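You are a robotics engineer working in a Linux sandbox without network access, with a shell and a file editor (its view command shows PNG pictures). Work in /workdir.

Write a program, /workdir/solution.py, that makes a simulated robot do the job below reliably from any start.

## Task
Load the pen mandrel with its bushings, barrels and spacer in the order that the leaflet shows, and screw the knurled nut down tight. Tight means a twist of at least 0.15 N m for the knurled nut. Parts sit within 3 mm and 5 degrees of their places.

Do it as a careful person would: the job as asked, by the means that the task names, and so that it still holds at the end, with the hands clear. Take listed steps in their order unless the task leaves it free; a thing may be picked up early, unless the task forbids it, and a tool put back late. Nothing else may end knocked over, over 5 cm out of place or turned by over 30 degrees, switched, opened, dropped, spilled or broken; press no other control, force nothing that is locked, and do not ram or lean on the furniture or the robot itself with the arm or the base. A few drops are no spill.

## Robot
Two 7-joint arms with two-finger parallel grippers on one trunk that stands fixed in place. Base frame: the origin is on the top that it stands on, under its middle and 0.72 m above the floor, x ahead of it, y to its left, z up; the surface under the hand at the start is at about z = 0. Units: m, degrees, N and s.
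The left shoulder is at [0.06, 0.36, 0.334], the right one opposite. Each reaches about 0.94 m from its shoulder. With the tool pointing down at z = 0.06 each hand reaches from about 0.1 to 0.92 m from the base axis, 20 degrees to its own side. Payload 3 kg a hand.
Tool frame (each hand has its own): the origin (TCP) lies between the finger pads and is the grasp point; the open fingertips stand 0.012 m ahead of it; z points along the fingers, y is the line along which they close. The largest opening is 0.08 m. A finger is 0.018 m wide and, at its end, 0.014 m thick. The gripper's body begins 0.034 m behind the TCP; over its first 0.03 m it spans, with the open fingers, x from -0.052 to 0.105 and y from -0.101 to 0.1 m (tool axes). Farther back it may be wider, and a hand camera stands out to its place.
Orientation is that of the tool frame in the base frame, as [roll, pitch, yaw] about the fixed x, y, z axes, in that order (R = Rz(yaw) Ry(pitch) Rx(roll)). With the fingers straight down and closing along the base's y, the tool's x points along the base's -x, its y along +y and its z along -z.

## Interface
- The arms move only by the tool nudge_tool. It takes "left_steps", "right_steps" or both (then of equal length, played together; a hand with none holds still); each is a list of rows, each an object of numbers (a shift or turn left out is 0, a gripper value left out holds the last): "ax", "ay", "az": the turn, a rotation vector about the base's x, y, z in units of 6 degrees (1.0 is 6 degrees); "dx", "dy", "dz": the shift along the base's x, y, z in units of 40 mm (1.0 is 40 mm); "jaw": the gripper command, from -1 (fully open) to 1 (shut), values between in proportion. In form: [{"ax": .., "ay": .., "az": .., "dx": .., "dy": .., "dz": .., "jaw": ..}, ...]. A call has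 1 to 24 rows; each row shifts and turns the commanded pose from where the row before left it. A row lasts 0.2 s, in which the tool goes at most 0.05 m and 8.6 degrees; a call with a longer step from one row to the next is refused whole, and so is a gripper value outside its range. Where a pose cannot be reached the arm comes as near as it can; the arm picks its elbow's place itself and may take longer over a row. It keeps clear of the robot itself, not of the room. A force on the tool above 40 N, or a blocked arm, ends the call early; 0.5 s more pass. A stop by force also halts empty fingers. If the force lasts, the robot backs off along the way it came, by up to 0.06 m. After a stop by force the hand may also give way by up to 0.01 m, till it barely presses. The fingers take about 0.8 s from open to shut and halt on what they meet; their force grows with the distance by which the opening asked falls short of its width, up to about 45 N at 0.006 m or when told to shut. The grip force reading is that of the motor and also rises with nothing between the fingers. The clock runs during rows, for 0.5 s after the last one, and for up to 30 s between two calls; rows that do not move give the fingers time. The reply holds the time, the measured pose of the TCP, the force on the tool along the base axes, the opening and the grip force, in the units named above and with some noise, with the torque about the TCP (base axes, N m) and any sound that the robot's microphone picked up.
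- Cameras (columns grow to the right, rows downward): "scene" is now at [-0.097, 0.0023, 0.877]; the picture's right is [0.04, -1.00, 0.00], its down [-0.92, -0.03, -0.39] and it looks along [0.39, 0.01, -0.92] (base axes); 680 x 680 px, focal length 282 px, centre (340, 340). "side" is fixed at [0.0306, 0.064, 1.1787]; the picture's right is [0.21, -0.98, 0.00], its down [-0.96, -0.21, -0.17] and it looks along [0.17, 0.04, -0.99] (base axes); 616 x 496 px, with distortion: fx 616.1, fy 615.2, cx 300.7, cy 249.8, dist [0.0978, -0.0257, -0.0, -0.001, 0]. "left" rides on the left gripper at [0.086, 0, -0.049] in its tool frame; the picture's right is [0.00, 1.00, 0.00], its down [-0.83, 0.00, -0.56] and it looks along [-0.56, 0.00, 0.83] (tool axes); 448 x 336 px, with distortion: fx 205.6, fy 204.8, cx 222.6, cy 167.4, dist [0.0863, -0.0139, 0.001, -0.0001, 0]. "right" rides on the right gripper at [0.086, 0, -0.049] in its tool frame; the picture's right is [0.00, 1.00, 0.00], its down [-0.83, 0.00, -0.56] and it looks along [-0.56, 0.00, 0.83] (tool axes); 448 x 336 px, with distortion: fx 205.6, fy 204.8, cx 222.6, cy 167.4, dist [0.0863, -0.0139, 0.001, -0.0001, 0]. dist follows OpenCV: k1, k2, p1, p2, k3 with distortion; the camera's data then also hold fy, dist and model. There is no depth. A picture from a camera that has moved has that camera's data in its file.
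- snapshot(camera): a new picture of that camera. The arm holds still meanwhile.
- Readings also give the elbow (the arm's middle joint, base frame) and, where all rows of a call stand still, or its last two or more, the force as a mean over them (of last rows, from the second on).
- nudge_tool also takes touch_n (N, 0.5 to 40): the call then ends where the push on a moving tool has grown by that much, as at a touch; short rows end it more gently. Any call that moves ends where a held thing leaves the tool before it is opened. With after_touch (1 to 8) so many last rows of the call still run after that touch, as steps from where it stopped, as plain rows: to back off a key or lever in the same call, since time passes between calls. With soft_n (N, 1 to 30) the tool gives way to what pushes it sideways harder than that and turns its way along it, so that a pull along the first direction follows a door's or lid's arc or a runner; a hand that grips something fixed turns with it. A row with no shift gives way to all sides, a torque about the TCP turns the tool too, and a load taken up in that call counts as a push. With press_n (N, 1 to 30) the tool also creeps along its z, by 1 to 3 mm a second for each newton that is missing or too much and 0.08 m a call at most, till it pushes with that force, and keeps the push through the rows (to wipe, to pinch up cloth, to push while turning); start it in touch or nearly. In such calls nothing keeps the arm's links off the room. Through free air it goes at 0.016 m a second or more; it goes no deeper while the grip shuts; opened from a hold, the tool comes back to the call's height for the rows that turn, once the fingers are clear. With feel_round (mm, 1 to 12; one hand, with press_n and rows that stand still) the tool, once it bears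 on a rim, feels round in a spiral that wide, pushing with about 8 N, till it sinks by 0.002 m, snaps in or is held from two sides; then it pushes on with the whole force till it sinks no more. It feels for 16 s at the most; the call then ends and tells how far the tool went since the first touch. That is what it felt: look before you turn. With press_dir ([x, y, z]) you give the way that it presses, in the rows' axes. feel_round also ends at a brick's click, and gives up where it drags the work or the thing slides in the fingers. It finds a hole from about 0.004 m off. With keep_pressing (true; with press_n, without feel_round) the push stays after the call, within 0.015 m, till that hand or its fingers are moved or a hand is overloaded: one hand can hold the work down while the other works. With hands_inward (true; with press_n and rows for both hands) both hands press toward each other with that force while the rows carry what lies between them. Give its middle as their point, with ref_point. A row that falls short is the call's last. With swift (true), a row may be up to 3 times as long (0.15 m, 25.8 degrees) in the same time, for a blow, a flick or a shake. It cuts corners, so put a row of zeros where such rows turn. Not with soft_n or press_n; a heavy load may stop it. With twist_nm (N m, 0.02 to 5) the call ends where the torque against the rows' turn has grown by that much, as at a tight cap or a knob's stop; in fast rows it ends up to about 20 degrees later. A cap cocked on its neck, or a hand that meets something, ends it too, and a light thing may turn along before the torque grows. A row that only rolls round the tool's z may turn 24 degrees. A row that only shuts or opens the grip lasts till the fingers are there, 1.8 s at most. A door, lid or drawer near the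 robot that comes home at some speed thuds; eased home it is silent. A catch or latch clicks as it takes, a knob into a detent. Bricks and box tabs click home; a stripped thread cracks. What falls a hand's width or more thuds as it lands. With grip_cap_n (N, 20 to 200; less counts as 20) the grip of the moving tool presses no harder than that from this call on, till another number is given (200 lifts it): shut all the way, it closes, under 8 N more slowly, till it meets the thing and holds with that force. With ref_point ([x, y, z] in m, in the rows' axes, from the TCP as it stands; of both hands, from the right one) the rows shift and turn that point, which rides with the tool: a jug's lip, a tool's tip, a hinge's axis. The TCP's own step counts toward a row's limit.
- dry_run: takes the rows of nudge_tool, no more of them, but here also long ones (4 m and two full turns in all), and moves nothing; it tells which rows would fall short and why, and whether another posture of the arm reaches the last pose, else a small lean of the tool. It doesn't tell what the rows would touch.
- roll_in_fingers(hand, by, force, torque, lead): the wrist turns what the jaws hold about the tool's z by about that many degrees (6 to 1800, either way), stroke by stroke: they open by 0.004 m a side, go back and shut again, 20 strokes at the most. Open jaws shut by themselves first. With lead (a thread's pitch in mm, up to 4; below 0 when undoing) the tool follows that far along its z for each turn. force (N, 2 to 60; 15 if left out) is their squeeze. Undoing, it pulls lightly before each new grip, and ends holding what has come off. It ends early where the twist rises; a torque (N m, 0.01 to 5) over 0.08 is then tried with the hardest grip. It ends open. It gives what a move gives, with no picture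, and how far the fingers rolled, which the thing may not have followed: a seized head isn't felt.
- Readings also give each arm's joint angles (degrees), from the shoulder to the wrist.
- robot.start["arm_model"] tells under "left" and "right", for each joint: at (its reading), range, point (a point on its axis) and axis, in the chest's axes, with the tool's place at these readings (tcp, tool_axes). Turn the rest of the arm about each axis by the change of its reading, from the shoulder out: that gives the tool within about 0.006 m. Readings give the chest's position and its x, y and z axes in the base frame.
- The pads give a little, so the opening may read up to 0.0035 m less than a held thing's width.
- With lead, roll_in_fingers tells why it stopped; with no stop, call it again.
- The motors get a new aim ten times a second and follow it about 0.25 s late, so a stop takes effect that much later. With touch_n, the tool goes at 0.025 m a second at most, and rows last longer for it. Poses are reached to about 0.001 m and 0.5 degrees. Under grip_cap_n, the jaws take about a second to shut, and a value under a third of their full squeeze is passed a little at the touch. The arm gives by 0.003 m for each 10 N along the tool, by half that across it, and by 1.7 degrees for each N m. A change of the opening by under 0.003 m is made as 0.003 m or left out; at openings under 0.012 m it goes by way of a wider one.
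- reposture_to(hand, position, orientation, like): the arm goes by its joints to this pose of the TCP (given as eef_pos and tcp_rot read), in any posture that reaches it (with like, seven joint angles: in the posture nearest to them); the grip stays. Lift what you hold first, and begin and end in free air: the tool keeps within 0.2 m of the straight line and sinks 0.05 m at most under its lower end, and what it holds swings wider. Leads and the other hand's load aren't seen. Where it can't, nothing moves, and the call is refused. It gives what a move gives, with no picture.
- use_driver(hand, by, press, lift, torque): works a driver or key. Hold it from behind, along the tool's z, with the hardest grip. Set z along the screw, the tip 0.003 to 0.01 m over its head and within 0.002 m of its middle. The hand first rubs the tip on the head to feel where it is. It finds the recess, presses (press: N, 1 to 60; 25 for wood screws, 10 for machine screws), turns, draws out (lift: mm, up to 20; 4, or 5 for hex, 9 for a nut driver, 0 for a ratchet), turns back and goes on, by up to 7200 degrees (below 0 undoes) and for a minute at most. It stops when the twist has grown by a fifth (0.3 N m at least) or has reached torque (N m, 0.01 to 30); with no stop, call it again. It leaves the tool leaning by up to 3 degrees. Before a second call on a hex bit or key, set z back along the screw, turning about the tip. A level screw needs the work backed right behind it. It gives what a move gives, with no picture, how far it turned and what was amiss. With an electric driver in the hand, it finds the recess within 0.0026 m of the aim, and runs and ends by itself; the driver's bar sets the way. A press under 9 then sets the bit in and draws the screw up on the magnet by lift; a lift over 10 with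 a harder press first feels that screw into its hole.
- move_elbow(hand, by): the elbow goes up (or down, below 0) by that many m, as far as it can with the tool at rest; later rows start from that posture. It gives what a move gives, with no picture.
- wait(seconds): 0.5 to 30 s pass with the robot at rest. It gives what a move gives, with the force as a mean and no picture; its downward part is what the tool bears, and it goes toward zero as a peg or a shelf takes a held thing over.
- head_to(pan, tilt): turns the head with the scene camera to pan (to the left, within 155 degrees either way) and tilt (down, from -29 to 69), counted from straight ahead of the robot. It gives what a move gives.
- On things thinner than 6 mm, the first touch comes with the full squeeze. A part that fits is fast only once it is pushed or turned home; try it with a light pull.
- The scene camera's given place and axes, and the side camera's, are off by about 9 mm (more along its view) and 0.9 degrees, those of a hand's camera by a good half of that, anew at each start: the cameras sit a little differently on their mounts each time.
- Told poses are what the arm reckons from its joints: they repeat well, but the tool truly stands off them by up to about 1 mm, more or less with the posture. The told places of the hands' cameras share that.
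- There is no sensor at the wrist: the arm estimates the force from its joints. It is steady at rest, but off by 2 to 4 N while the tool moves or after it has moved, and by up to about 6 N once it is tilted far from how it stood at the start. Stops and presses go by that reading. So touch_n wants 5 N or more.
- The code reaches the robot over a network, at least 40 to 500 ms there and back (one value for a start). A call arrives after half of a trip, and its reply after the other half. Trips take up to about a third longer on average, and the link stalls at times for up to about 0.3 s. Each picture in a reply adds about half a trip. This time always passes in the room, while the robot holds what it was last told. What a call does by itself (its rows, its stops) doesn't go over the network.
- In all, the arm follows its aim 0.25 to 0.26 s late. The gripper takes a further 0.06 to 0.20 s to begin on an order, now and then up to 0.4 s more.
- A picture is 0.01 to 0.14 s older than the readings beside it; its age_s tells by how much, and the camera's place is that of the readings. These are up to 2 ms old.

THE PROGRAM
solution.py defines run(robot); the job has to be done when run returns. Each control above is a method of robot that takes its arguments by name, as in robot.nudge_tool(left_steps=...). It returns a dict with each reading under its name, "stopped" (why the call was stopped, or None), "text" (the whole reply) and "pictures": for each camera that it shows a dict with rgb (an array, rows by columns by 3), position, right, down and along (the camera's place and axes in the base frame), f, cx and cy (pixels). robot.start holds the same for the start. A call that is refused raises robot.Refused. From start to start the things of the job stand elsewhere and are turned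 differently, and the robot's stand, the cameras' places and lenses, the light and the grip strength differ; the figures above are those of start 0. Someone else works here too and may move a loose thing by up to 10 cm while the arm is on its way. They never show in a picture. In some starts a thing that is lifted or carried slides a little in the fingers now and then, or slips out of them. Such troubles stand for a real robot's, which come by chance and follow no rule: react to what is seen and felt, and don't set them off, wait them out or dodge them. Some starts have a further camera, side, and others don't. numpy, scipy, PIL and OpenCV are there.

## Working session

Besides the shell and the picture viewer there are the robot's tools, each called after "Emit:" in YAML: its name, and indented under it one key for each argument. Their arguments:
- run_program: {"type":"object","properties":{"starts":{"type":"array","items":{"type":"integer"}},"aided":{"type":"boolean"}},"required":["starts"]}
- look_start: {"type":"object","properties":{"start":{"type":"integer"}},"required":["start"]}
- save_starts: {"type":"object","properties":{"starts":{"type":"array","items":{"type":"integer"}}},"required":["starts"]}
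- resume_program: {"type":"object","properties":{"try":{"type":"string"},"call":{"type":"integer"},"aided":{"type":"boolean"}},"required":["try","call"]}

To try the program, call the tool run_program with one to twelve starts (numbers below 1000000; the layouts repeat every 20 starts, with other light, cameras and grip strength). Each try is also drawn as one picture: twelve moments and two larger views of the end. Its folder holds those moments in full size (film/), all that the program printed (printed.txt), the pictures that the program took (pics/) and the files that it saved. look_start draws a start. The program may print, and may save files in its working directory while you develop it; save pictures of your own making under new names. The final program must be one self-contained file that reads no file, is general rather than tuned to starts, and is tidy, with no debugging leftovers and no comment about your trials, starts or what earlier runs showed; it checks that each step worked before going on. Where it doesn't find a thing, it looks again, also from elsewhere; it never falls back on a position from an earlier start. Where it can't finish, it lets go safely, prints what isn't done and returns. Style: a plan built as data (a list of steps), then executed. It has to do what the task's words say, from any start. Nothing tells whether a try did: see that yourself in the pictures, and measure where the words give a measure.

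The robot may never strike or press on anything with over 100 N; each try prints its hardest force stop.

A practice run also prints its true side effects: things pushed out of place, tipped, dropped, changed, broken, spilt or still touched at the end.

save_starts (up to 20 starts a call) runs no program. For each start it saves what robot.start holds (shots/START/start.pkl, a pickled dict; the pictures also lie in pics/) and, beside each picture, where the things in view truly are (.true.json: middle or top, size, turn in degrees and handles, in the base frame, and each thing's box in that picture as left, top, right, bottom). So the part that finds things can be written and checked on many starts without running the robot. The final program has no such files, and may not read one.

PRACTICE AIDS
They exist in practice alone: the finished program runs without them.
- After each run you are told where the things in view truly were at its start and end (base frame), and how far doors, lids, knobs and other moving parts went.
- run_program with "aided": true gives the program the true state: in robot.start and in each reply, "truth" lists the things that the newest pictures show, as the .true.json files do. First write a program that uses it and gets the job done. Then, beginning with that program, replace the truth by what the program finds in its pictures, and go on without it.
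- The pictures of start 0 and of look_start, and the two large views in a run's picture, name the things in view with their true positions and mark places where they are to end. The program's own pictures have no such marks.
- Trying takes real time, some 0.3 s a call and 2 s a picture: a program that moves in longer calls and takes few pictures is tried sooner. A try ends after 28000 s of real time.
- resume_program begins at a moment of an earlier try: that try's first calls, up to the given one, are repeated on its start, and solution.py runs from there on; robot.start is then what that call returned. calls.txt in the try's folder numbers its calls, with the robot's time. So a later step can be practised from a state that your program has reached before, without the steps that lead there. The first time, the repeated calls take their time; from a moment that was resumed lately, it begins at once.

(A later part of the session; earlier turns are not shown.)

```bash
cd /workdir && ls && ls dev src && wc -l src/*.py && cat src/50_job.py
```

```text
dev
pics
runs
shots
solution.py
src
start0
dev:
aid.py
base.py
bases.pkl
c1.py
cal.py
cal2.py
cam.py
ckpt.py
collect.py
d1.py
d2.py
d3.py
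d4.py
d5.py
data.py
e1.py
e2.py
e3.py
e4.py
ed.py
feas.py
feas2.py
feas3.py
findbase.py
geo.py
kin.py
leaf.py
log.py
m0.png
m1.png
mk.sh
montage.py
mount0_left.npy
mount0_right.npy
mount1_left.npy
mount1_right.npy
mounts.pkl
p1.py
probe.pkl
probe1.py
probe2.py
rodlook.py
show.py
sim.py
sum.py
t1.py
t10.py
t11.py
t12.py
t13.py
t14.py
t15.py
t2.py
t3.py
t4.py
t5.py
t6.py
t7.py
t8.py
t9.py
v1.py
v2.py
v3.py
v4.py
v5.py
v6.py

src:
00_head.py
10_geom.py
20_view.py
25_scene.py
27_calib.py
30_parts.py
40_arm.py
45_grasps.py
50_job.py
   57 src/00_head.py
  253 src/10_geom.py
  111 src/20_view.py
   47 src/25_scene.py
   82 src/27_calib.py
  210 src/30_parts.py
  172 src/40_arm.py
  115 src/45_grasps.py
  589 src/50_job.py
 1636 total


# ------------------------------------------------------------------------------------------
# The job
# ------------------------------------------------------------------------------------------

ORDER = (STEEL, WALNUT, BRASS, MAPLE, STEEL, SPACER, NUT)       # as the leaflet shows it
LOWEST_AT_ROD = 0.160                                           # lower down, the rod meets the palm
NEAR_LOOKS = ((0.15, 0.0), (0.35, 0.0), (0.35, 0.25), (0.18, 0.20))     # on the left, and mirrored
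FAR_LOOKS = ((0.30, 0.45), (0.52, 0.42), (0.52, 0.20), (0.0, 0.16), (0.30, 0.65), (0.08, 0.58))
NUT_START = ROD_TOP - 0.002                                     # where the nut meets the thread
NUT_GRIP = 0.195                                                # the pads cover the nut all its way down
STROKE = -35.0 * np.arange(1, 8)                                # the stops of one stroke on the nut
TIGHT = 0.15                                                    # N m
OUTLINE_CONTRAST = 0.13                                         # a part shows more, the bare rod less
PECKS = [(0, 0)] + [(radius * np.cos(angle), radius * np.sin(angle)) for radius, count in ((0.0013, 6), (0.0026, 12))
                    for angle in np.arange(count) * 2 * np.pi / count]


class Job:
    def __init__(self, robot):
        self.link = Link(robot)
        self.arms = [Arm(self.link, "left"), Arm(self.link, "right")]
        self.loader = None      # the arm that works at the rod
        self.at_rod = False     # whether a part has been brought over the rod and may be on it
        self.foot = None        # [x, y, yaw] of the mandrel
        self.leaflet = None     # [x, y, yaw] of the leaflet's lower edge
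        self.parts = []         # the loose parts
        self.loaded = []        # the kinds on the rod, from below
        self.held = None        # the part in the fingers
        self.views = []         # the views from which the cameras were calibrated
        self.aimed = None       # the arm and the pose of the reach under way
        self.failed = []        # the reaches that did not work

    # -- getting about ---------------------------------------------------------------------

    @property
    def rod(self):
        return self.foot * [1, 1, 0]

    @property
    def seat(self):
        return COLLAR_TOP + sum(kind.height for kind in self.loaded)

    def other(self, arm):
        return self.arms[arm is self.arms[0]]

    def facing(self, arm, points):
        outward = points[..., :2] - arm.chain.shoulder[:2]
        return np.degrees(np.arctan2(outward[..., 1], outward[..., 0]))

    def mandrel(self, loaded):
        """The foot, the rod and the parts on it, as obstacles."""
        axes, seat = turn(UP, self.foot[2]), COLLAR_TOP
        shapes = [box(self.rod + FOOT[2] / 2 * UP, FOOT, axes), capsule(self.rod, self.rod + (COLLAR_TOP - 0.008) * UP, 0.009),
                  capsule(self.rod, self.rod + (ROD_TOP - 0.003) * UP, 0.004)]
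        for kind in loaded:
            shapes.append(box(self.rod + (seat + kind.height / 2) * UP, [kind.width, kind.width, kind.height], axes))
            seat += kind.height
        return shapes

    def room(self, arm):
        """What this arm must keep clear of, but for the mandrel and the parts; the other arm is parked."""
        other = self.other(arm)
        return (CAMERA_POST + WALL_AND_SHELF + arm.chain.stand() + other.chain.stand()
                + other.chain.body(other.parked) + [leaflet_obstacle(self.leaflet)])

    def obstacles(self, arm, but=None, loaded=None):
        parts = [part.obstacle for part in self.parts if part is not but]
        return self.room(arm) + self.mandrel(loaded or self.loaded) + parts

    def plan(self, arm, poses, merits, opening, obstacles, detour=True):
        """The best reach of an arm to one of these poses, directly or by a detour."""
        twist = np.abs(poses[:, 3] - self.facing(arm, poses))
        merits = merits - 0.01 * twist
        for failed_arm, pose in self.failed:
            merits = merits - 12 * (failed_arm is arm) * (np.abs(poses - pose) < [0.02, 0.02, 0.02, 25, 15]).all(1)
        usable = np.flatnonzero(twist < 205)
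        poses = poses[usable]
        task = (poses, backed_off(poses, np.maximum(poses[:, 2], TRAVEL_HEIGHT)), merits[usable], opening,
                obstacles + [each.chain.keep_out() for each in self.arms])
        reaches = find_reaches(arm.chain, arm.joints, arm.pose, *task)[:1]
        if detour and not (reaches and reaches[0].merit > -10):
            reaches += [replace(reach, merit=reach.merit - 3, detour=True)
                        for reach in find_reaches(arm.chain, arm.midway_posture, arm.midway, *task)]
        best = max(reaches, key=lambda reach: reach.merit, default=None)
        return best and replace(best, choice=usable[best.choice])

    def go(self, arm, reach):
        """Bring an arm to a reach's hover pose, with the other arm out of the way."""
        self.park(self.other(arm))
        if reach.detour:
            self.withdraw(arm, arm.midway, arm.midway_posture)
        self.aimed = arm, reach.pose
        arm.travel(reach.hover, reach.posture)

    def withdraw(self, arm, pose, posture):
        """Bring an arm to a pose in the open, if need be by the way that it came."""
        while arm.trail and not self.plan(arm, pose[None], 0, arm.opening, self.obstacles(arm), detour=False):
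            arm.retrace()
        arm.travel(pose, posture)

    def park(self, arm):
        if arm.trail:
            self.withdraw(arm, arm.parking, arm.parked)
            arm.trail.clear()

    def park_both(self):
        for arm in self.arms:
            arm.travel(arm.parking, arm.parked)
            arm.trail.clear()

    # -- finding things --------------------------------------------------------------------

    def find_mandrel(self):
        for pan, tilt in ((0, 65), (20, 60), (-20, 60)):
            self.link.call("head_to", pan=pan, tilt=tilt)
            view = View(self.link.call("snapshot", camera="scene")["pictures"]["scene"])
            self.foot, self.leaflet = find_foot(view), find_leaflet([view])
            if self.foot is not None and self.leaflet is not None:
                self.loader = min(self.arms, key=lambda arm: abs(np.linalg.norm((self.rod - arm.chain.shoulder)[:2]) - 0.48))
                return
        raise Trouble("the mandrel or the leaflet is not to be seen")

    def calibrate(self):
        """See the foot from several sides with each hand; this gives the cameras' mounts and the rod's place."""
        self.views = []
        for arm in (self.other(self.loader), self.loader):
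            facing, views = self.facing(arm, self.rod), []
            for side, opening in ((-110, 0.08), (-20, 0.05), (70, 0.03), (160, 0.05)):
                poses = np.array([[*(self.rod + heading(facing) * out)[:2], TRAVEL_HEIGHT, facing + side + off, tilt]
                                  for out in (0, 0.04, 0.08) for off in range(-30, 31, 10) for tilt in (0, 10)])
                merits = (-100 * np.linalg.norm(poses[:, :2] - self.rod[:2], axis=1)
                          - 0.1 * np.abs(poses[:, 3] - facing - side) - 0.2 * poses[:, 4])
                reach = self.plan(arm, poses, merits, 0.08, grown(self.obstacles(arm), 0.015))
                if reach:
                    self.go(arm, reach)
                    arm.set_opening(opening)
                    views.append(arm.look())
            self.fit_mount(arm, views)
            views += self.scan(arm, NEAR_LOOKS)
            self.fit_mount(arm, views)
            self.views += [(arm, view) for view in views]

    def fit_mount(self, arm, views):
        """Fit an arm's camera to its views, and take the places of the foot and the leaflet from them."""
        fit = fit_camera(views, self.foot) if views else None
        if fit is None:
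            raise Trouble(f"the {arm.side} hand's camera does not show the mandrel's foot well")
        arm.mount, self.foot = fit
        views = [view.remount(arm.mount) for view in views] + [view for _, view in self.views]
        leaflet = find_leaflet(views, self.leaflet, (0.006, 0.008, 2), (8, 13, 5))
        self.leaflet = self.leaflet if leaflet is None else leaflet

    def study(self, arm, view, more=()):
        arm.bench = view.study(self.room(arm) + self.mandrel(self.loaded) + list(more), arm.bench).bench
        return view

    def look(self, arm):
        return self.study(arm, arm.look())

    def scan(self, arm, points):
        """Views of these points on the bench, mirrored to the arm's side, as far as it can give them."""
        views = []
        for x, y in points:
            poses = np.array([[x, y * np.sign(arm.chain.shoulder[1]), 0, yaw, tilt]
                              for yaw in range(-240, 241, 30) for tilt in (30, 20, 10, 0)], float)
            camera, along = tool_axes(poses) @ arm.camera_place, tool_axes(poses) @ arm.camera_axes[:, 2]
            poses[:, :3] += along * ((TRAVEL_HEIGHT + camera[:, 2:]) / along[:, 2:]) - camera
            reach = self.plan(arm, poses, 0.1 * poses[:, 4], 0.08, self.obstacles(arm))
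            if reach:
                self.go(arm, reach)
                arm.set_opening(0.08)
                views.append(self.look(arm))
        return views

    def missing(self):
        """The kinds of the loose parts whose places are not known."""
        return list((Counter(ORDER[len(self.loaded):]) - Counter(part.kind for part in self.parts)).elements())

    def update(self, views):
        """Bring the list of loose parts up to date with these views."""
        self.parts = find_parts(views, grid([0.27, 0], [0.40, 0.75], 0.002, 0.01), ORDER[len(self.loaded):], self.parts)

    def look_closer(self, sightings):
        """Seek what is missing close beside the known parts, and on the mandrel's foot."""
        for on_foot in (False, True):
            if self.missing():
                for arm, view in sightings:
                    view.study(self.room(arm) + self.mandrel(self.loaded)[on_foot:] + [part.obstacle for part in self.parts], arm.bench)
                points = grid(self.rod, FOOT[:2] / 2, 0.002, FOOT[2] + 0.01) if on_foot else grid([0.27, 0], [0.40, 0.75], 0.002, 0.01)
                self.parts += find_parts([view for _, view in sightings], points, self.missing(), [])
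        for arm, view in sightings:
            self.study(arm, view)

    def find_all(self):
        self.update([self.study(arm, view) for arm, view in self.views])
        self.look_closer(self.views)
        self.seek(lambda: not self.missing())

    def seek(self, found):
        """Look over the bench, ever farther afield, till what is sought is found."""
        sightings = []
        first = self.aimed[0] if self.aimed else self.loader
        for arm, points in ((first, NEAR_LOOKS), (self.other(first), NEAR_LOOKS), (self.other(first), FAR_LOOKS), (first, FAR_LOOKS)):
            if found():
                return
            sightings += [(arm, view) for view in self.scan(arm, points)]
            self.update([view for _, view in sightings])
            self.look_closer(sightings)
        if not found():
            raise Trouble(f"not to be seen: {', '.join(kind.name for kind in self.missing())}")

    def follow(self, part, views):
        """The part as these views show it, if it is still there."""
        self.update(views)
        for seen in self.parts:
            if seen.kind is part.kind and seen.lean == part.lean and np.linalg.norm(seen.centre - part.centre) < 0.007:
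                if part.lean != 90 or abs(wrap(seen.yaw - part.yaw, 360 if part.kind.hub else 180)) < 30:
                    return seen
        raise Trouble(f"the {part.kind.name} is not as it was last seen")

    # -- handling parts --------------------------------------------------------------------

    def check_way(self, arm, pose, opening, obstacles):
        postures = arm.chain.track(arm.joints, between(arm.pose, pose, np.linspace(0, 1, 17)[1:]))[0]
        if clearance(*arm.chain.spheres(postures, opening), obstacles).min() < 0:
            raise Trouble(f"the {arm.side} hand's way is not free")

    def best_take(self, part, for_rod, loaded=None):
        """The best way for either hand to take a part, if there is one; the rod is loaded as it is or as told."""
        best = None
        for cramped in (False, True):
            grasps = grasps_on(part, cramped)
            for arm in (self.loader, self.other(self.loader)):
                fit = grasps.for_rod & for_rod & (arm is self.loader)
                merits = grasps.merits - 12 * (for_rod & ~fit) - 3 * (arm is not self.loader)
                if best is None or best.reach.merit < merits.max():
                    reach = self.plan(arm, grasps.poses, merits, grasps.opening, self.obstacles(arm, part, loaded))
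                    if reach and (best is None or reach.merit > best.reach.merit):
                        best = Take(part, arm, reach, grasps.opening, grasps.tilts[reach.choice], fit[reach.choice])
            if best and best.reach.merit > -16 - 10 * for_rod:
                break
        return best

    def pick(self, take):
        """Take a part, looking at it on the way down, and lift it."""
        part, arm, reach, opening = take.part, take.arm, take.reach, take.opening
        self.go(arm, reach)
        arm.set_opening(opening)
        pose, views = reach.pose.copy(), []
        for gap in (0.09, 0.035, None):
            views.append(self.look(arm))
            seen = self.follow(part, views)
            pose[:2] += (seen.centre - part.centre)[:2]
            pose[3] += wrap(seen.yaw - part.yaw, 90) if part.kind.square or part.lean == 90 else 0
            part = seen
            self.check_way(arm, pose, opening, self.obstacles(arm, part))
            if gap:
                guard = dict(touch_n=12) if reach.clearance < 0.012 else {}
                arm.move(backed_off(pose, max(pose[2], 2 * part.centre[2] - part.floor) + gap), **guard)
        arm.move(pose, pace=0.01, touch_n=12)
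        arm.set_opening(0)
< truncated lines 360-363 >
...       raise Trouble(f"what the fingers shut on is not the {part.kind.name}")
        self.held, arm.pace = Hold(arm, part), CARRYING_PACE
        arm.move(backed_off(pose, TRAVEL_HEIGHT))

    def check_hold(self):
        if self.held.lost or self.held.has_slid():
            raise Trouble(f"the {self.held.kind.name} has moved in the fingers")

    def free_spots(self, arm):
        """Places on the bench with much room round them, from which the loading hand can take a part."""
        spots = grid([0.29, self.rod[1] / 2], [0.16, 0.3], 0.02).reshape(-1, 3)
        tall = self.room(self.loader) + self.mandrel(ORDER)
        gap = np.min([distance(spots + height * UP, tall) for height in (0.02, 0.06, 0.11, 0.2)], axis=0)
        gap = np.minimum(gap, distance(spots + 0.01 * UP, [part.obstacle for part in self.parts]) * 1.8)
        merit = np.minimum(gap, 0.13) - 0.05 * np.linalg.norm(spots - self.rod, axis=1)
        for worker in {arm, self.loader}:
            off = np.abs(np.linalg.norm((spots - worker.chain.shoulder)[:, :2], axis=1) - 0.46)
            merit -= np.maximum(off - 0.08, 0) + 0.02 * off
        chosen = []
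        for _ in range(20):
            spot = spots[merit.argmax()]
            merit[np.linalg.norm(spots - spot, axis=1) < 0.045] = -np.inf
            poses = np.array([[*spot[:2], lowest_tcp(0), yaw, 0] for yaw in range(-240, 241, 20)])
            reach = self.plan(self.loader, poses, 0, 0.04, self.obstacles(self.loader, loaded=ORDER))
            chosen += [spot] if reach and reach.merit > -8 else []
            if len(chosen) == 4:
                break
        return chosen

    def put_down(self, tilt):
        """Put what the hand holds on a free spot, with the tool at this tilt."""
        hold, arm = self.held, self.held.arm

        def resting(spot, yaw):
            pose = np.array([*spot, yaw, tilt])
            centre, axes = tool_axes(pose) @ hold.centre, tool_axes(pose) @ hold.axes
            pose[:2] -= centre[:2]
            pose[2] = max(hold.kind.underside(axes[:, 2]) - centre[2], lowest_tcp(tilt) - 0.0005)
            return pose

        spots, yaws = self.free_spots(arm), np.arange(-330, 331, 15.0)
        poses = np.reshape([resting(spot, yaw) for spot in spots for yaw in yaws], (-1, 5))
        merits = -3.0 * np.repeat(np.arange(len(spots)), len(yaws))
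        reach = self.plan(arm, poses, merits, hold.kind.width + 0.013, grown(self.obstacles(arm), 0.005))
        if reach is None:
            raise Trouble(f"there is no free spot for the {hold.kind.name}")
        self.go(arm, reach)
        arm.move(backed_off(reach.pose, reach.pose[2] + 0.035))
        hold.has_slid()
        pose = resting(spots[reach.choice // len(yaws)], reach.pose[3])
        arm.try_move(pose, pace=0.005, touch_n=8)
        self.let_go()
        self.parts.append(hold.let_fall())
        arm.move(backed_off(pose, pose[2] + 0.06), pace=0.02)
        views = [self.look(arm)]
        arm.move(reach.hover)
        self.update(views + [self.look(arm)])

    def let_go(self):
        self.held.arm.set_opening(self.held.kind.width + 0.013)
        self.held.arm.pace, self.held = EMPTY_PACE, None

    def make_room(self):
        """Move parts away from the rod that would be hard to take once it is loaded."""
        for kind in KINDS:
            stack = ORDER[:len(ORDER) - 1 - ORDER[::-1].index(kind)]
            near = [part for part in self.parts if part.kind is kind and np.linalg.norm((part.centre - self.rod)[:2]) < 0.11]
            for part in near[:1] if len(near) < 2 else near[1:]:
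                later = self.best_take(part, False, stack)
                if later is None or later.reach.merit < -16:
                    now = self.best_take(part, False)
                    if now and (later is None or now.reach.merit > later.reach.merit + 4):
                        self.pick(now)
                        self.put_down(now.tilt)

    def fetch(self, kind):
        """Bring a part of this kind over the rod, upright in the loading hand."""
        for _ in range(5):
            self.seek(lambda: any(part.kind is kind for part in self.parts))
            parts = [part for part in self.parts if part.kind is kind]
            takes = [self.best_take(part, True) for part in parts]
            if not any(takes):
                takes = [self.best_take(other, False) for other in self.parts if other not in parts
                         and any(np.linalg.norm(other.centre - part.centre) < 0.13 for part in parts)]
            if not any(takes):
                raise Trouble(f"neither hand reaches the {kind.name}")
            take = max(filter(None, takes), key=lambda take: take.reach.merit)
            self.pick(take)
            if take.for_rod and self.carry_to_rod(take.tilt):
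                return
            self.put_down(take.tilt)
        raise Trouble(f"the {kind.name} could not be brought within reach")

    # -- at the rod ------------------------------------------------------------------------

    def reach_for_rod(self, yaw_step, tilt=0, centre=(0, 0, 0)):
        """A reach that brings this point of the loading tool on to the rod, if there is one."""
        arm, yaws = self.loader, self.foot[2] + np.arange(-360, 361, yaw_step)
        poses = np.array([[*self.rod[:2], LOWEST_AT_ROD, yaw, tilt] for yaw in yaws])
        poses[:, :2] -= (tool_axes(poses) @ centre)[:, :2]
        return self.plan(arm, poses, -0.03 * np.abs(yaws - self.facing(arm, self.rod)), 0.04, self.room(arm))

    def carry_to_rod(self, tilt):
        """Carry the held part over the rod, a barrel square with the foot; tells whether there was a way."""
        self.check_hold()
        reach = self.reach_for_rod(90 if self.held.kind.square else 15, tilt, self.held.centre)
        if reach:
            self.at_rod = True
            self.go(self.loader, reach)
            self.check_hold()
        return bool(reach)

    def aim_at_rod(self, target):
        """Bring the held part's lower end just over the rod's top, always from above, which takes up the joints' play."""
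        for _ in range(4):
            miss = (target - self.held.tip) * [1, 1, 0]
            drop = self.held.tip[2] - (ROD_TOP + 0.004)
            if np.linalg.norm(miss) < 0.0003 and abs(drop) < 0.0015:
                break
            lift = max(0.010 - drop, 0.0)
            stopped = self.loader.shift([lift * UP] + [miss / 2] * 2 + [-(lift + drop) / 4 * UP] * 4, touch_n=12)
            if stopped:
                raise Trouble(f"the {self.held.kind.name} did not get over the rod: {stopped}")

    def thread_on(self):
        """Feel the held part on to the rod."""
        for offset in PECKS:
            self.aim_at_rod(self.rod + turn(UP, self.loader.pose[3])[:, :2] @ offset)
            self.loader.sink(0.010, pace=0.002, touch_n=10)
            self.check_hold()
            if self.held.tip[2] < ROD_TOP - 0.004:
                return
        raise Trouble(f"the {self.held.kind.name} does not go on to the rod")

    def is_on_rod(self, kind, height):
        """Look from the side, and in doubt from other sides, whether a part sits on the rod at this height."""
        arm, contrasts = self.loader, []
        yaws = self.facing(arm, self.rod) + np.arange(-195, 196, 15)
        level = max(height + kind.height / 2 + 0.05, 0.11)
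        poses = np.array([[*(self.rod - 0.08 * heading(yaw))[:2], level, yaw, 0] for yaw in yaws])
        merits = -0.03 * np.abs(yaws - yaws.mean())
        for _ in range(3):
            reach = self.plan(arm, poses, merits, 0.08, self.obstacles(arm, loaded=self.loaded + [kind]))
            if reach is None:
                raise Trouble("there is no room to look at the rod")
            merits = merits - 20 * (np.abs(wrap(yaws - reach.pose[3])) < 40)
            self.go(arm, reach)
            arm.set_opening(0.08)
            arm.move(reach.pose)
            contrasts.append(outline_on_rod(self.look(arm), kind, self.rod + height * UP))
            arm.move(reach.hover)
            if abs(np.mean(contrasts) - OUTLINE_CONTRAST) > 0.05:
                break
        return np.mean(contrasts) > OUTLINE_CONTRAST

    def load(self, kind):
        """Put a part on the rod, unless it has slid on to it already, and see that it has gone down to its seat."""
        arm = self.loader
        if not (self.at_rod and self.is_on_rod(kind, self.seat)):
            self.at_rod = False
            self.fetch(kind)
            self.thread_on()
            arm.sink(min(self.held.tip[2] - self.seat + 0.002, arm.position[2] - LOWEST_AT_ROD), pace=0.005, touch_n=12)
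            self.let_go()
            arm.sink(arm.position[2] - TRAVEL_HEIGHT, pace=0.03)
            if not self.is_on_rod(kind, self.seat):
                raise Trouble(f"the {kind.name} is not in its seat")
        self.loaded.append(kind)
        self.at_rod = False

    # -- the nut ---------------------------------------------------------------------------

    def wind_back(self, height):
        """Turn the loading hand back over the rod, till a stroke lies in the middle of its wrist's range."""
        arm = self.loader
        sense = np.sign(arm.chain.forward(arm.joints)[3][6, 2])
        yaw = arm.pose[3] + sense * (arm.chain.limits[6].mean() - arm.joints[6]) - STROKE[-1] / 2
        pose = np.r_[self.rod[:2], height, yaw, 0]
        self.check_way(arm, pose, arm.opening, self.room(arm))
        arm.move(pose)

    def stroke(self):
        """Turn the gripped nut clockwise down the rod; gives the twist that was felt against it at each stop."""
        arm, twists = self.loader, []
        offset, yaw = arm.aim[0] - self.rod, arm.pose[3]
        self.check_way(arm, arm.pose + [0, 0, 0, STROKE[-1], 0], arm.opening, self.room(arm))
        for angle in STROKE:
            arm.move(np.r_[self.rod + turn(UP, angle) @ offset + PITCH * angle / 360 * UP, yaw + angle, 0])
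            twists.append(arm.twist)
        return twists

    def start_nut(self):
        """Press the nut lightly on the rod, turn it, and try with a light pull whether the thread has caught."""
        arm = self.loader
        if self.at_rod and self.is_on_rod(NUT, NUT_START):
            return
        self.at_rod = False
        self.fetch(NUT)
        self.wind_back(TRAVEL_HEIGHT)
        self.check_hold()
        self.aim_at_rod(self.rod)
        arm.sink(0.012, pace=0.002, touch_n=8)
        arm.sink(0.001)
        self.stroke()
        height = arm.position[2]
        arm.sink(-0.004)
        if self.held.lost or arm.position[2] > height + 0.0015:
            raise Trouble("the nut has not caught the thread")
        arm.sink(0.003)
        self.let_go()
        arm.sink(arm.position[2] - TRAVEL_HEIGHT, pace=0.03)

    def tighten(self):
        """Run the nut down stroke by stroke under the hardest grip, till it is tight, and see that it is home.

        A single reading of the twist is rough, so each stop is averaged over the last four strokes."""
        arm, twists, idle = self.loader, [], []
        reach = self.reach_for_rod(15)
        if reach is None:
            raise Trouble("there is no way to the nut")
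        self.go(arm, reach)
        arm.set_opening(NUT.width + 0.013)
        self.wind_back(TRAVEL_HEIGHT)
        while len(twists) < 4 or np.mean(twists[-4:], axis=0).max() - np.mean(idle) < TIGHT:
            if len(twists) == 16:
                raise Trouble("the nut does not get tight")
            self.wind_back(NUT_GRIP)
            idle.append(arm.twist)
            arm.set_opening(0)
            if abs(arm.opening - NUT.width + 0.001) > 0.002:
                raise Trouble("what the fingers shut on is not the nut")
            twists.append(self.stroke())
            arm.set_opening(NUT.width + 0.013)
            idle.append(arm.twist)
        height = nut_height(arm.look().study([], arm.bench), self.rod)
        arm.sink(arm.position[2] - TRAVEL_HEIGHT, pace=0.03)
        if height is None or abs(height - self.seat) > 0.002:
            raise Trouble("the nut is not down on the spacer")
        self.loaded.append(NUT)
        self.at_rod = False

    # -- troubles and the end --------------------------------------------------------------

    def recover(self):
        """Get the hands up and empty after a trouble, and look what has become of things."""
        arm = self.aimed[0] if self.aimed else None
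        if arm is None:
            return
        self.link.call("wait", seconds=2)
        if self.held and self.held.lost:
            self.let_go()
        elif not self.held:
            self.failed.append(self.aimed)
            if arm.reading("finger_force") > 5:
                arm.set_opening(min(arm.opening + 0.014, 0.08))
        if self.at_rod and arm.position[2] < TRAVEL_HEIGHT - 0.005:
            arm.sink(arm.position[2] - TRAVEL_HEIGHT)
        if arm.position[2] < TRAVEL_HEIGHT - 0.005:
            arm.move(backed_off(arm.pose, TRAVEL_HEIGHT))
        if self.held:
            self.put_down(arm.pose[4])
        elif arm.bench is not None:
            self.update([self.look(arm)])

    def clear_away(self):
        for arm in self.arms:
            self.park(arm)

    def give_up(self):
        """Put down what is held, at worst right below the hand, and take the hands away."""
        with suppress(Trouble):
            self.recover()
        with suppress(Trouble):
            if self.held:
                arm = self.held.arm
                arm.sink(arm.position[2] - FINGERTIP, touch_n=8)
                self.let_go()
                arm.sink(arm.position[2] - TRAVEL_HEIGHT)
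            self.clear_away()


@dataclass(frozen=True)
class Step:
    title: str
    action: object
    arguments: tuple = ()
    attempts: int = 4


PLAN = [
    Step("park the arms", Job.park_both),
    Step("find the mandrel and the leaflet", Job.find_mandrel),
    Step("calibrate the hands' cameras", Job.calibrate),
    Step("find the parts", Job.find_all),
    Step("make room round the rod", Job.make_room, attempts=14),
    *[Step(f"load the {kind.name}", Job.load, (kind,), attempts=14) for kind in ORDER[:-1]],
    Step("start the nut on the thread", Job.start_nut, attempts=14),
    Step("screw the nut down tight", Job.tighten, attempts=3),
    Step("take the hands clear", Job.clear_away),
]


def carry_out(job, step):
    """Try a step till it has worked; tells whether it did."""
    for attempt in range(step.attempts):
        try:
            if attempt:
                job.recover()
            step.action(job, *step.arguments)
            return True
        except Trouble as trouble:
            print(f"Could not {step.title}: {trouble}.")
    return False


def run(robot):
    job = Job(robot)
    for index, step in enumerate(PLAN):
        if not carry_out(job, step):
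            job.give_up()
            print("Not done:", "; ".join(step.title for step in PLAN[index:]) + ".")
            return
    print("The mandrel is loaded and the nut is tight.")
```

```bash
cd /workdir && cat src/00_head.py src/40_arm.py src/45_grasps.py
```

```text
"""Load the pen mandrel in the leaflet's order and screw the knurled nut down tight.

Lengths are in metres and angles in degrees. A pose is [x, y, z, yaw, tilt]: the place of the
TCP, the heading in which the hand's camera looks, and the lean of the tool about the line along which the
fingers close (0 is straight down, above 0 the camera's side rises).
"""

from collections import Counter
from contextlib import suppress
from dataclasses import dataclass, replace
from functools import cache

import cv2
import numpy as np
from scipy.ndimage import gaussian_filter1d, map_coordinates, maximum_filter, uniform_filter1d
from scipy.optimize import least_squares, linear_sum_assignment
from scipy.spatial.transform import Rotation


# ------------------------------------------------------------------------------------------
# The things of the job
# ------------------------------------------------------------------------------------------

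@dataclass(frozen=True)
class Kind:
    name: str
    width: float
    height: float
    square: bool
    colour: tuple               # how much lighter, redder and yellower than the bench it looks
    colour_spread: tuple
    hub: float = 0.0            # the height of a narrow hub at its lower end

    def underside(self, bore):
        """How far the part reaches below its centre when its bore points this way."""
        return (self.height * abs(bore[2]) + self.width * np.hypot(*bore[:2])) / 2


STEEL = Kind("steel bushing", 0.013, 0.014, False, (0.15, 0.12, -0.08), (0.55, 0.07, 0.13))
WALNUT = Kind("long walnut barrel", 0.021, 0.053, True, (-0.25, 0.38, 0.05), (0.35, 0.08, 0.12))
BRASS = Kind("brass bushing", 0.016, 0.012, False, (0.1, 0.30, 0.48), (0.6, 0.10, 0.26))
MAPLE = Kind("short maple barrel", 0.021, 0.041, True, (0.5, 0.24, 0.05), (0.35, 0.07, 0.12))
SPACER = Kind("spacer", 0.017, 0.012, False, (-0.5, 0.13, -0.11), (0.45, 0.07, 0.11))
NUT = Kind("knurled nut", 0.024, 0.014, False, (0.15, 0.32, 0.55), (0.6, 0.10, 0.30), 0.004)
KINDS = (STEEL, WALNUT, BRASS, MAPLE, SPACER, NUT)
BORE, HUB_WIDTH = 0.007, 0.014

FOOT = np.array([0.078, 0.112, 0.020])      # the mandrel's wooden foot
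COLLAR_TOP = 0.034
ROD_TOP = 0.188
PITCH = 0.001
LEAFLET_WIDTH, LEAFLET_LENGTH, LEAFLET_LEAN, LEAFLET_DEPTH = 0.42, 0.297, 27.0, 0.193

UP = np.array([0.0, 0.0, 1.0])
FINGERTIP = 0.012                           # how far the fingertips stand ahead of the TCP
TRAVEL_HEIGHT = 0.255                       # the longest part clears the rod at this height



# ------------------------------------------------------------------------------------------
# The arms
# ------------------------------------------------------------------------------------------

EMPTY_PACE, CARRYING_PACE = 0.04, 0.022     # metres a row


class Trouble(Exception):
    """A step did not work."""


class Link:
    """The line to the robot; it keeps the newest readings."""

    def __init__(self, robot):
        self.robot, self.readings = robot, robot.start

    def call(self, control, **arguments):
        try:
            reply = getattr(self.robot, control)(**arguments)
        except self.robot.Refused as refusal:
            raise Trouble(f"{control} was refused: {refusal}") from refusal
        if "left_eef_pos" in reply:
            self.readings = reply
        return reply


def rows_along(positions, attitudes):
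    """Rows for nudge_tool that lead from the first place and attitude through the others, and the
    attitude at their end. The robot drops very small steps, so they are whole tenths of a mm and a degree."""
    rows, reached = [], Rotation.from_matrix(attitudes[0])
    for shift, attitude in zip(np.diff(positions.round(4), axis=0), Rotation.from_matrix(attitudes[1:])):
        step = (attitude * reached.inv()).as_rotvec(degrees=True).round(1)
        reached = Rotation.from_rotvec(step, degrees=True) * reached
        rows.append(dict(zip(("dx", "dy", "dz", "ax", "ay", "az"), np.r_[shift / 0.04, step / 6].tolist())))
    return rows, reached.as_matrix()


class Arm:
    def __init__(self, link, side):
        self.link, self.side = link, side
        start = link.readings
        self.chain = Chain(start["arm_model"][side], np.array(start["chest position"]))
        self.camera_place = (start["pictures"][side]["position"] - self.position) @ self.axes
        self.camera_axes = self.axes.T @ camera_axes(start["pictures"][side])
        self.mount = np.zeros(6)        # how the camera truly sits off its told place
        self.bench = None               # the bench's colour in its camera
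        self.last_yaw = 0.0             # keeps count of whole turns
        self.aim = self.position, self.axes
        self.pace = EMPTY_PACE
        self.trail = []                 # the way back to the parking place
        mirror = 1 if side == "left" else -1
        self.parking = np.array([0.38, 0.50 * mirror, 0.38, 24 * mirror, 0])
        self.parked = np.array([-24, -38, 0, 147, 0, 71, 0], float)
        self.midway = np.array([0.33, 0.05 * mirror, TRAVEL_HEIGHT, -49 * mirror, 0])    # where detours lead
        way = between(self.parking, self.midway, np.linspace(0, 1, 12), self.chain.shoulder)
        self.midway_posture = self.chain.track(self.parked, way)[0][-1]

    def reading(self, name):
        return np.array(self.link.readings[f"{self.side}_{name}"], float)

    @property
    def position(self):
        return self.reading("eef_pos")

    @property
    def axes(self):
        return Rotation.from_euler("xyz", self.reading("tcp_rot"), degrees=True).as_matrix()

    @property
    def joints(self):
        return self.reading("joint angles")

    @property
    def opening(self):
        return float(self.reading("gripper_width"))

    @property
    def twist(self):
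        """The torque on the tool about the upright, anticlockwise from above."""
        return self.reading("torque")[2]

    @property
    def pose(self):
        x, y, z = self.axes.T
        yaw = self.last_yaw + wrap(np.degrees(np.arctan2(-y[0], y[1])) - self.last_yaw)
        return np.r_[self.position, yaw, np.degrees(np.arctan2(x[2], -z[2]))]

    def look(self):
        return View(self.link.call("snapshot", camera=self.side)["pictures"][self.side], self)

    def control(self, name, **arguments):
        """A control that moves this arm by itself."""
        reply = self.link.call(name, hand=self.side, **arguments)
        self.aim = self.position, self.axes
        return reply

    def play(self, positions, attitudes, **options):
        """Lead the tool through places and attitudes, a row each; tells why it was stopped, if it was."""
        for first in range(0, len(positions), 22):
            places, axes = positions[first:first + 22], attitudes[first:first + 22]
            rows, reached = rows_along(np.vstack([self.aim[0], places]), np.concatenate([self.aim[1][None], axes]))
            stopped = self.link.call("nudge_tool", **{f"{self.side}_steps": rows + [{}]}, **options)["stopped"]
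            self.last_yaw = self.pose[3]
            if stopped or np.linalg.norm(self.position - places[-1]) > 0.006:
                self.aim = self.position, self.axes
                return stopped or "it fell short"
            self.aim = places[-1], reached
        return None

    def try_move(self, goal, pivot=None, pace=None, **options):
        pace = pace or self.pace
        fine = between(self.pose, goal, np.linspace(0, 1, 21), pivot)
        length = np.linalg.norm(np.diff(fine[:, :3], axis=0), axis=1).max() * 20
        count = int(max(length / pace, np.linalg.norm(fine[-1, 3:] - fine[0, 3:]) / 7)) + 1
        poses = between(self.pose, goal, np.arange(1, count + 1) / count, pivot)
        return self.play(poses[:, :3], tool_axes(poses), **options)

    def move(self, goal, pivot=None, pace=None, **options):
        stopped = self.try_move(goal, pivot, pace, **options)
        if stopped:
            raise Trouble(f"the {self.side} hand did not get where it was sent: {stopped}")

    def shift(self, steps, **options):
        """Shift the tool from its aim by these steps, a row each."""
        return self.play(self.aim[0] + np.cumsum(steps, axis=0), np.tile(self.aim[1], (len(steps), 1, 1)), **options)

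    def sink(self, by, pace=0.01, **options):
        """Straight down, or up for a value below 0."""
        count, line = int(abs(by) / pace) + 1, self.aim[0][:2]
        stopped = self.shift([-by / count * UP] * count, **options)
        if stopped and "touch_n" in options:        # a touch leaves the aim on the line
            self.aim = np.r_[line, self.aim[0][2]], self.aim[1]
        return stopped

    def set_opening(self, opening):
        for _ in range(3):
            if not self.link.call("nudge_tool", **{f"{self.side}_steps": [{"jaw": float(1 - opening / 0.04)}]})["stopped"]:
                return
            self.aim = self.position, self.axes

    def swivel(self, posture):
        """Change the posture in small steps, so that the tool hardly stirs."""
        start, (position, axes) = self.joints, self.aim
        place = dict(position=position.tolist(),
                     orientation=Rotation.from_matrix(axes).as_euler("xyz", degrees=True).tolist())
        count = int(np.ceil((np.abs(posture - start).max() - 4) / 25))
        for step in range(1, count + 1):
            like = start + (posture - start) * step / count
            stopped = self.control("reposture_to", like=like.tolist(), **place)["stopped"]
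            if stopped:
                raise Trouble(f"the {self.side} arm could not change its posture: {stopped}")
            self.aim = position, axes

    def travel(self, hover, posture):
        """Across to a hover pose, swinging round the shoulder, and into a posture."""
        self.trail.append([self.pose, self.joints, None])
        self.move(hover, self.chain.shoulder)
        self.trail[-1][2] = self.joints
        self.swivel(posture)

    def retrace(self):
        """Undo the last travel."""
        pose, posture, arrival = self.trail[-1]
        if arrival is not None:
            with suppress(Trouble):
                self.swivel(arrival)
        self.move(pose, self.chain.shoulder)
        self.trail.pop()
        self.swivel(posture)


# ------------------------------------------------------------------------------------------
# Grasps
# ------------------------------------------------------------------------------------------

def lowest_tcp(tilt):
    """The height of the TCP over a surface at which the fingertips just clear it."""
    return FINGERTIP * np.cos(np.radians(tilt)) + 0.009 * np.abs(np.sin(np.radians(tilt))) + 0.0015


@dataclass
class Grasps:
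    """Ways to take a part: the hand's poses, the tilt at which each would put it down or on the
    rod, and whether it is fit for the rod."""
    poses: np.ndarray
    merits: np.ndarray
    tilts: np.ndarray
    for_rod: np.ndarray
    opening: float


def grasps_on(part, cramped):
    """Grasps at any tilt, and many more for a cramped place. On a fallen part, those that can stand
    it up again are preferred."""
    kind, lying = part.kind, part.lean == 90
    if lying or kind.square:
        faces = part.yaw + np.arange(-540, 541, 180 if lying else 90)
        skews = np.arange(-32, 33, 8) if cramped else (0, -12, 12)
    else:
        faces, skews = np.arange(-360, 360, 7.5 if cramped else 10.0), (0,)
    tilts = np.arange(-45, 66, 5.0) if cramped else np.arange(-40, 61, 10.0)
    asides = (0, -0.004, 0.004, -0.008, 0.008)[:1 + 2 * cramped * (1 + kind.square)]
    face, skew, tilt, aside = [values.ravel() for values in np.meshgrid(faces, skews, tilts, asides)]

    lean = part.lean * (np.cos(np.radians(face - part.yaw)) if lying else 1)
    choices = np.stack([tilt - lean + turns * (360 if kind.hub else 180) for turns in (-1, 0, 1)])
    limited = np.clip(choices, np.minimum(tilt, -40 if kind.square else -30), np.maximum(tilt, 50))
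    best = np.abs(choices - limited).argmin(0)[None]
    upright, put = np.take_along_axis(choices, best, 0)[0], np.take_along_axis(limited, best, 0)[0]
    useful = (np.abs(upright - put) <= 11) | ((part.lean == 180) & (np.abs(put - tilt) >= 80))
    for_rod = (np.abs(upright - put) < 1) & (np.abs(skew) < 20) & (np.abs(put) < 55)
    if kind.hub:
        for_rod &= (tilt == 0) & (aside == 0)

    top = part.axes[:, 2] * (np.sign(lean * (tilt - put)) if lying else np.ones_like(tilt))[:, None]
    places = part.centre + top * kind.square * (0.010 if lying else kind.height / 2 - 0.008)
    places = places + heading(face) * aside[:, None]
    places[:, 2] = np.maximum(places[:, 2], part.floor + lowest_tcp(tilt) + 0.004 * (part.floor > 0.01))
    merits = -0.12 * np.abs(tilt) - 0.3 * np.abs(skew) - 1000 * np.abs(aside) - 35 * ~useful
    return Grasps(np.c_[places, face + skew, tilt], merits, np.where(useful, put, tilt), for_rod,
                  kind.width * (1.32 if kind.square else 1) + 0.012)


@dataclass
class Take:
    """How a part is to be taken, and at which tilt it then goes on the rod or the bench."""
    part: Part
    arm: Arm
    reach: Reach
    opening: float
    tilt: float
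    for_rod: bool


class Hold:
    """A part as it sits in an arm's fingers: its centre and axes in the tool frame."""

    def __init__(self, arm, part):
        self.arm, self.kind = arm, part.kind
        self.centre = (part.centre - arm.position) @ arm.axes * [1, 0, 1]
        self.axes = arm.axes.T @ part.axes
        if part.kind.square or part.lean == 90:
            flat = np.abs(self.axes[1]).argmax()    # the pads bring one of its axes into line
            line = self.axes[:, flat] * np.sign(self.axes[1, flat])
            self.axes = Rotation.align_vectors([[0, 1, 0]], [line])[0].as_matrix() @ self.axes

    @property
    def lost(self):
        return self.arm.opening < self.kind.width / 2

    @property
    def tip(self):
        """The middle of the part's lower end."""
        return self.arm.position + self.arm.axes @ (self.centre - self.axes[:, 2] * self.kind.height / 2)

    def let_fall(self):
        """The part as it would come to rest on the bench from here."""
        centre, axes = self.arm.position + self.arm.axes @ self.centre, self.arm.axes @ self.axes
        lean = 90 * round(np.degrees(np.arccos(np.clip(axes[2, 2], -1, 1))) / 90)
        ahead = axes[:, 2 if lean == 90 else 0]
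        centre[2] = (self.kind.width if lean == 90 else self.kind.height) / 2
        return Part(self.kind, centre, np.degrees(np.arctan2(ahead[1], ahead[0])), lean * (lean == 90 or self.kind.hub > 0))

    def has_slid(self):
        """Look whether the part has slid in the fingers, and if so, take its new place there."""
        view = self.arm.look().study([], self.arm.bench)
        down = -view.tool[2] * [1, 0, 1]
        aside = np.cross(down, [0, 1, 0])

        def moved(slides):
            return (self.centre + slides[..., :1] * down + slides[..., 1:2] * aside,
                    turn([0, 1, 0], slides[..., 2]) @ self.axes)

        def score(slides):
            centres, axes = moved(slides)
            return (likeness(self.kind, view.tcp + centres @ view.tool.T, view.tool @ axes, [view], 0.0007)
                    - np.abs(slides) @ [3, 30, 0.004])

        slide, self.score = search(score, [0.004, 0, 0], [0.001, 0.001, 5], [12, 2, 4], 2)
        self.slide = slide
        if np.hypot(*slide[:2]) < 0.0025 and abs(slide[2]) < 7:
            return False
        self.centre, self.axes = moved(slide)
        return True
```

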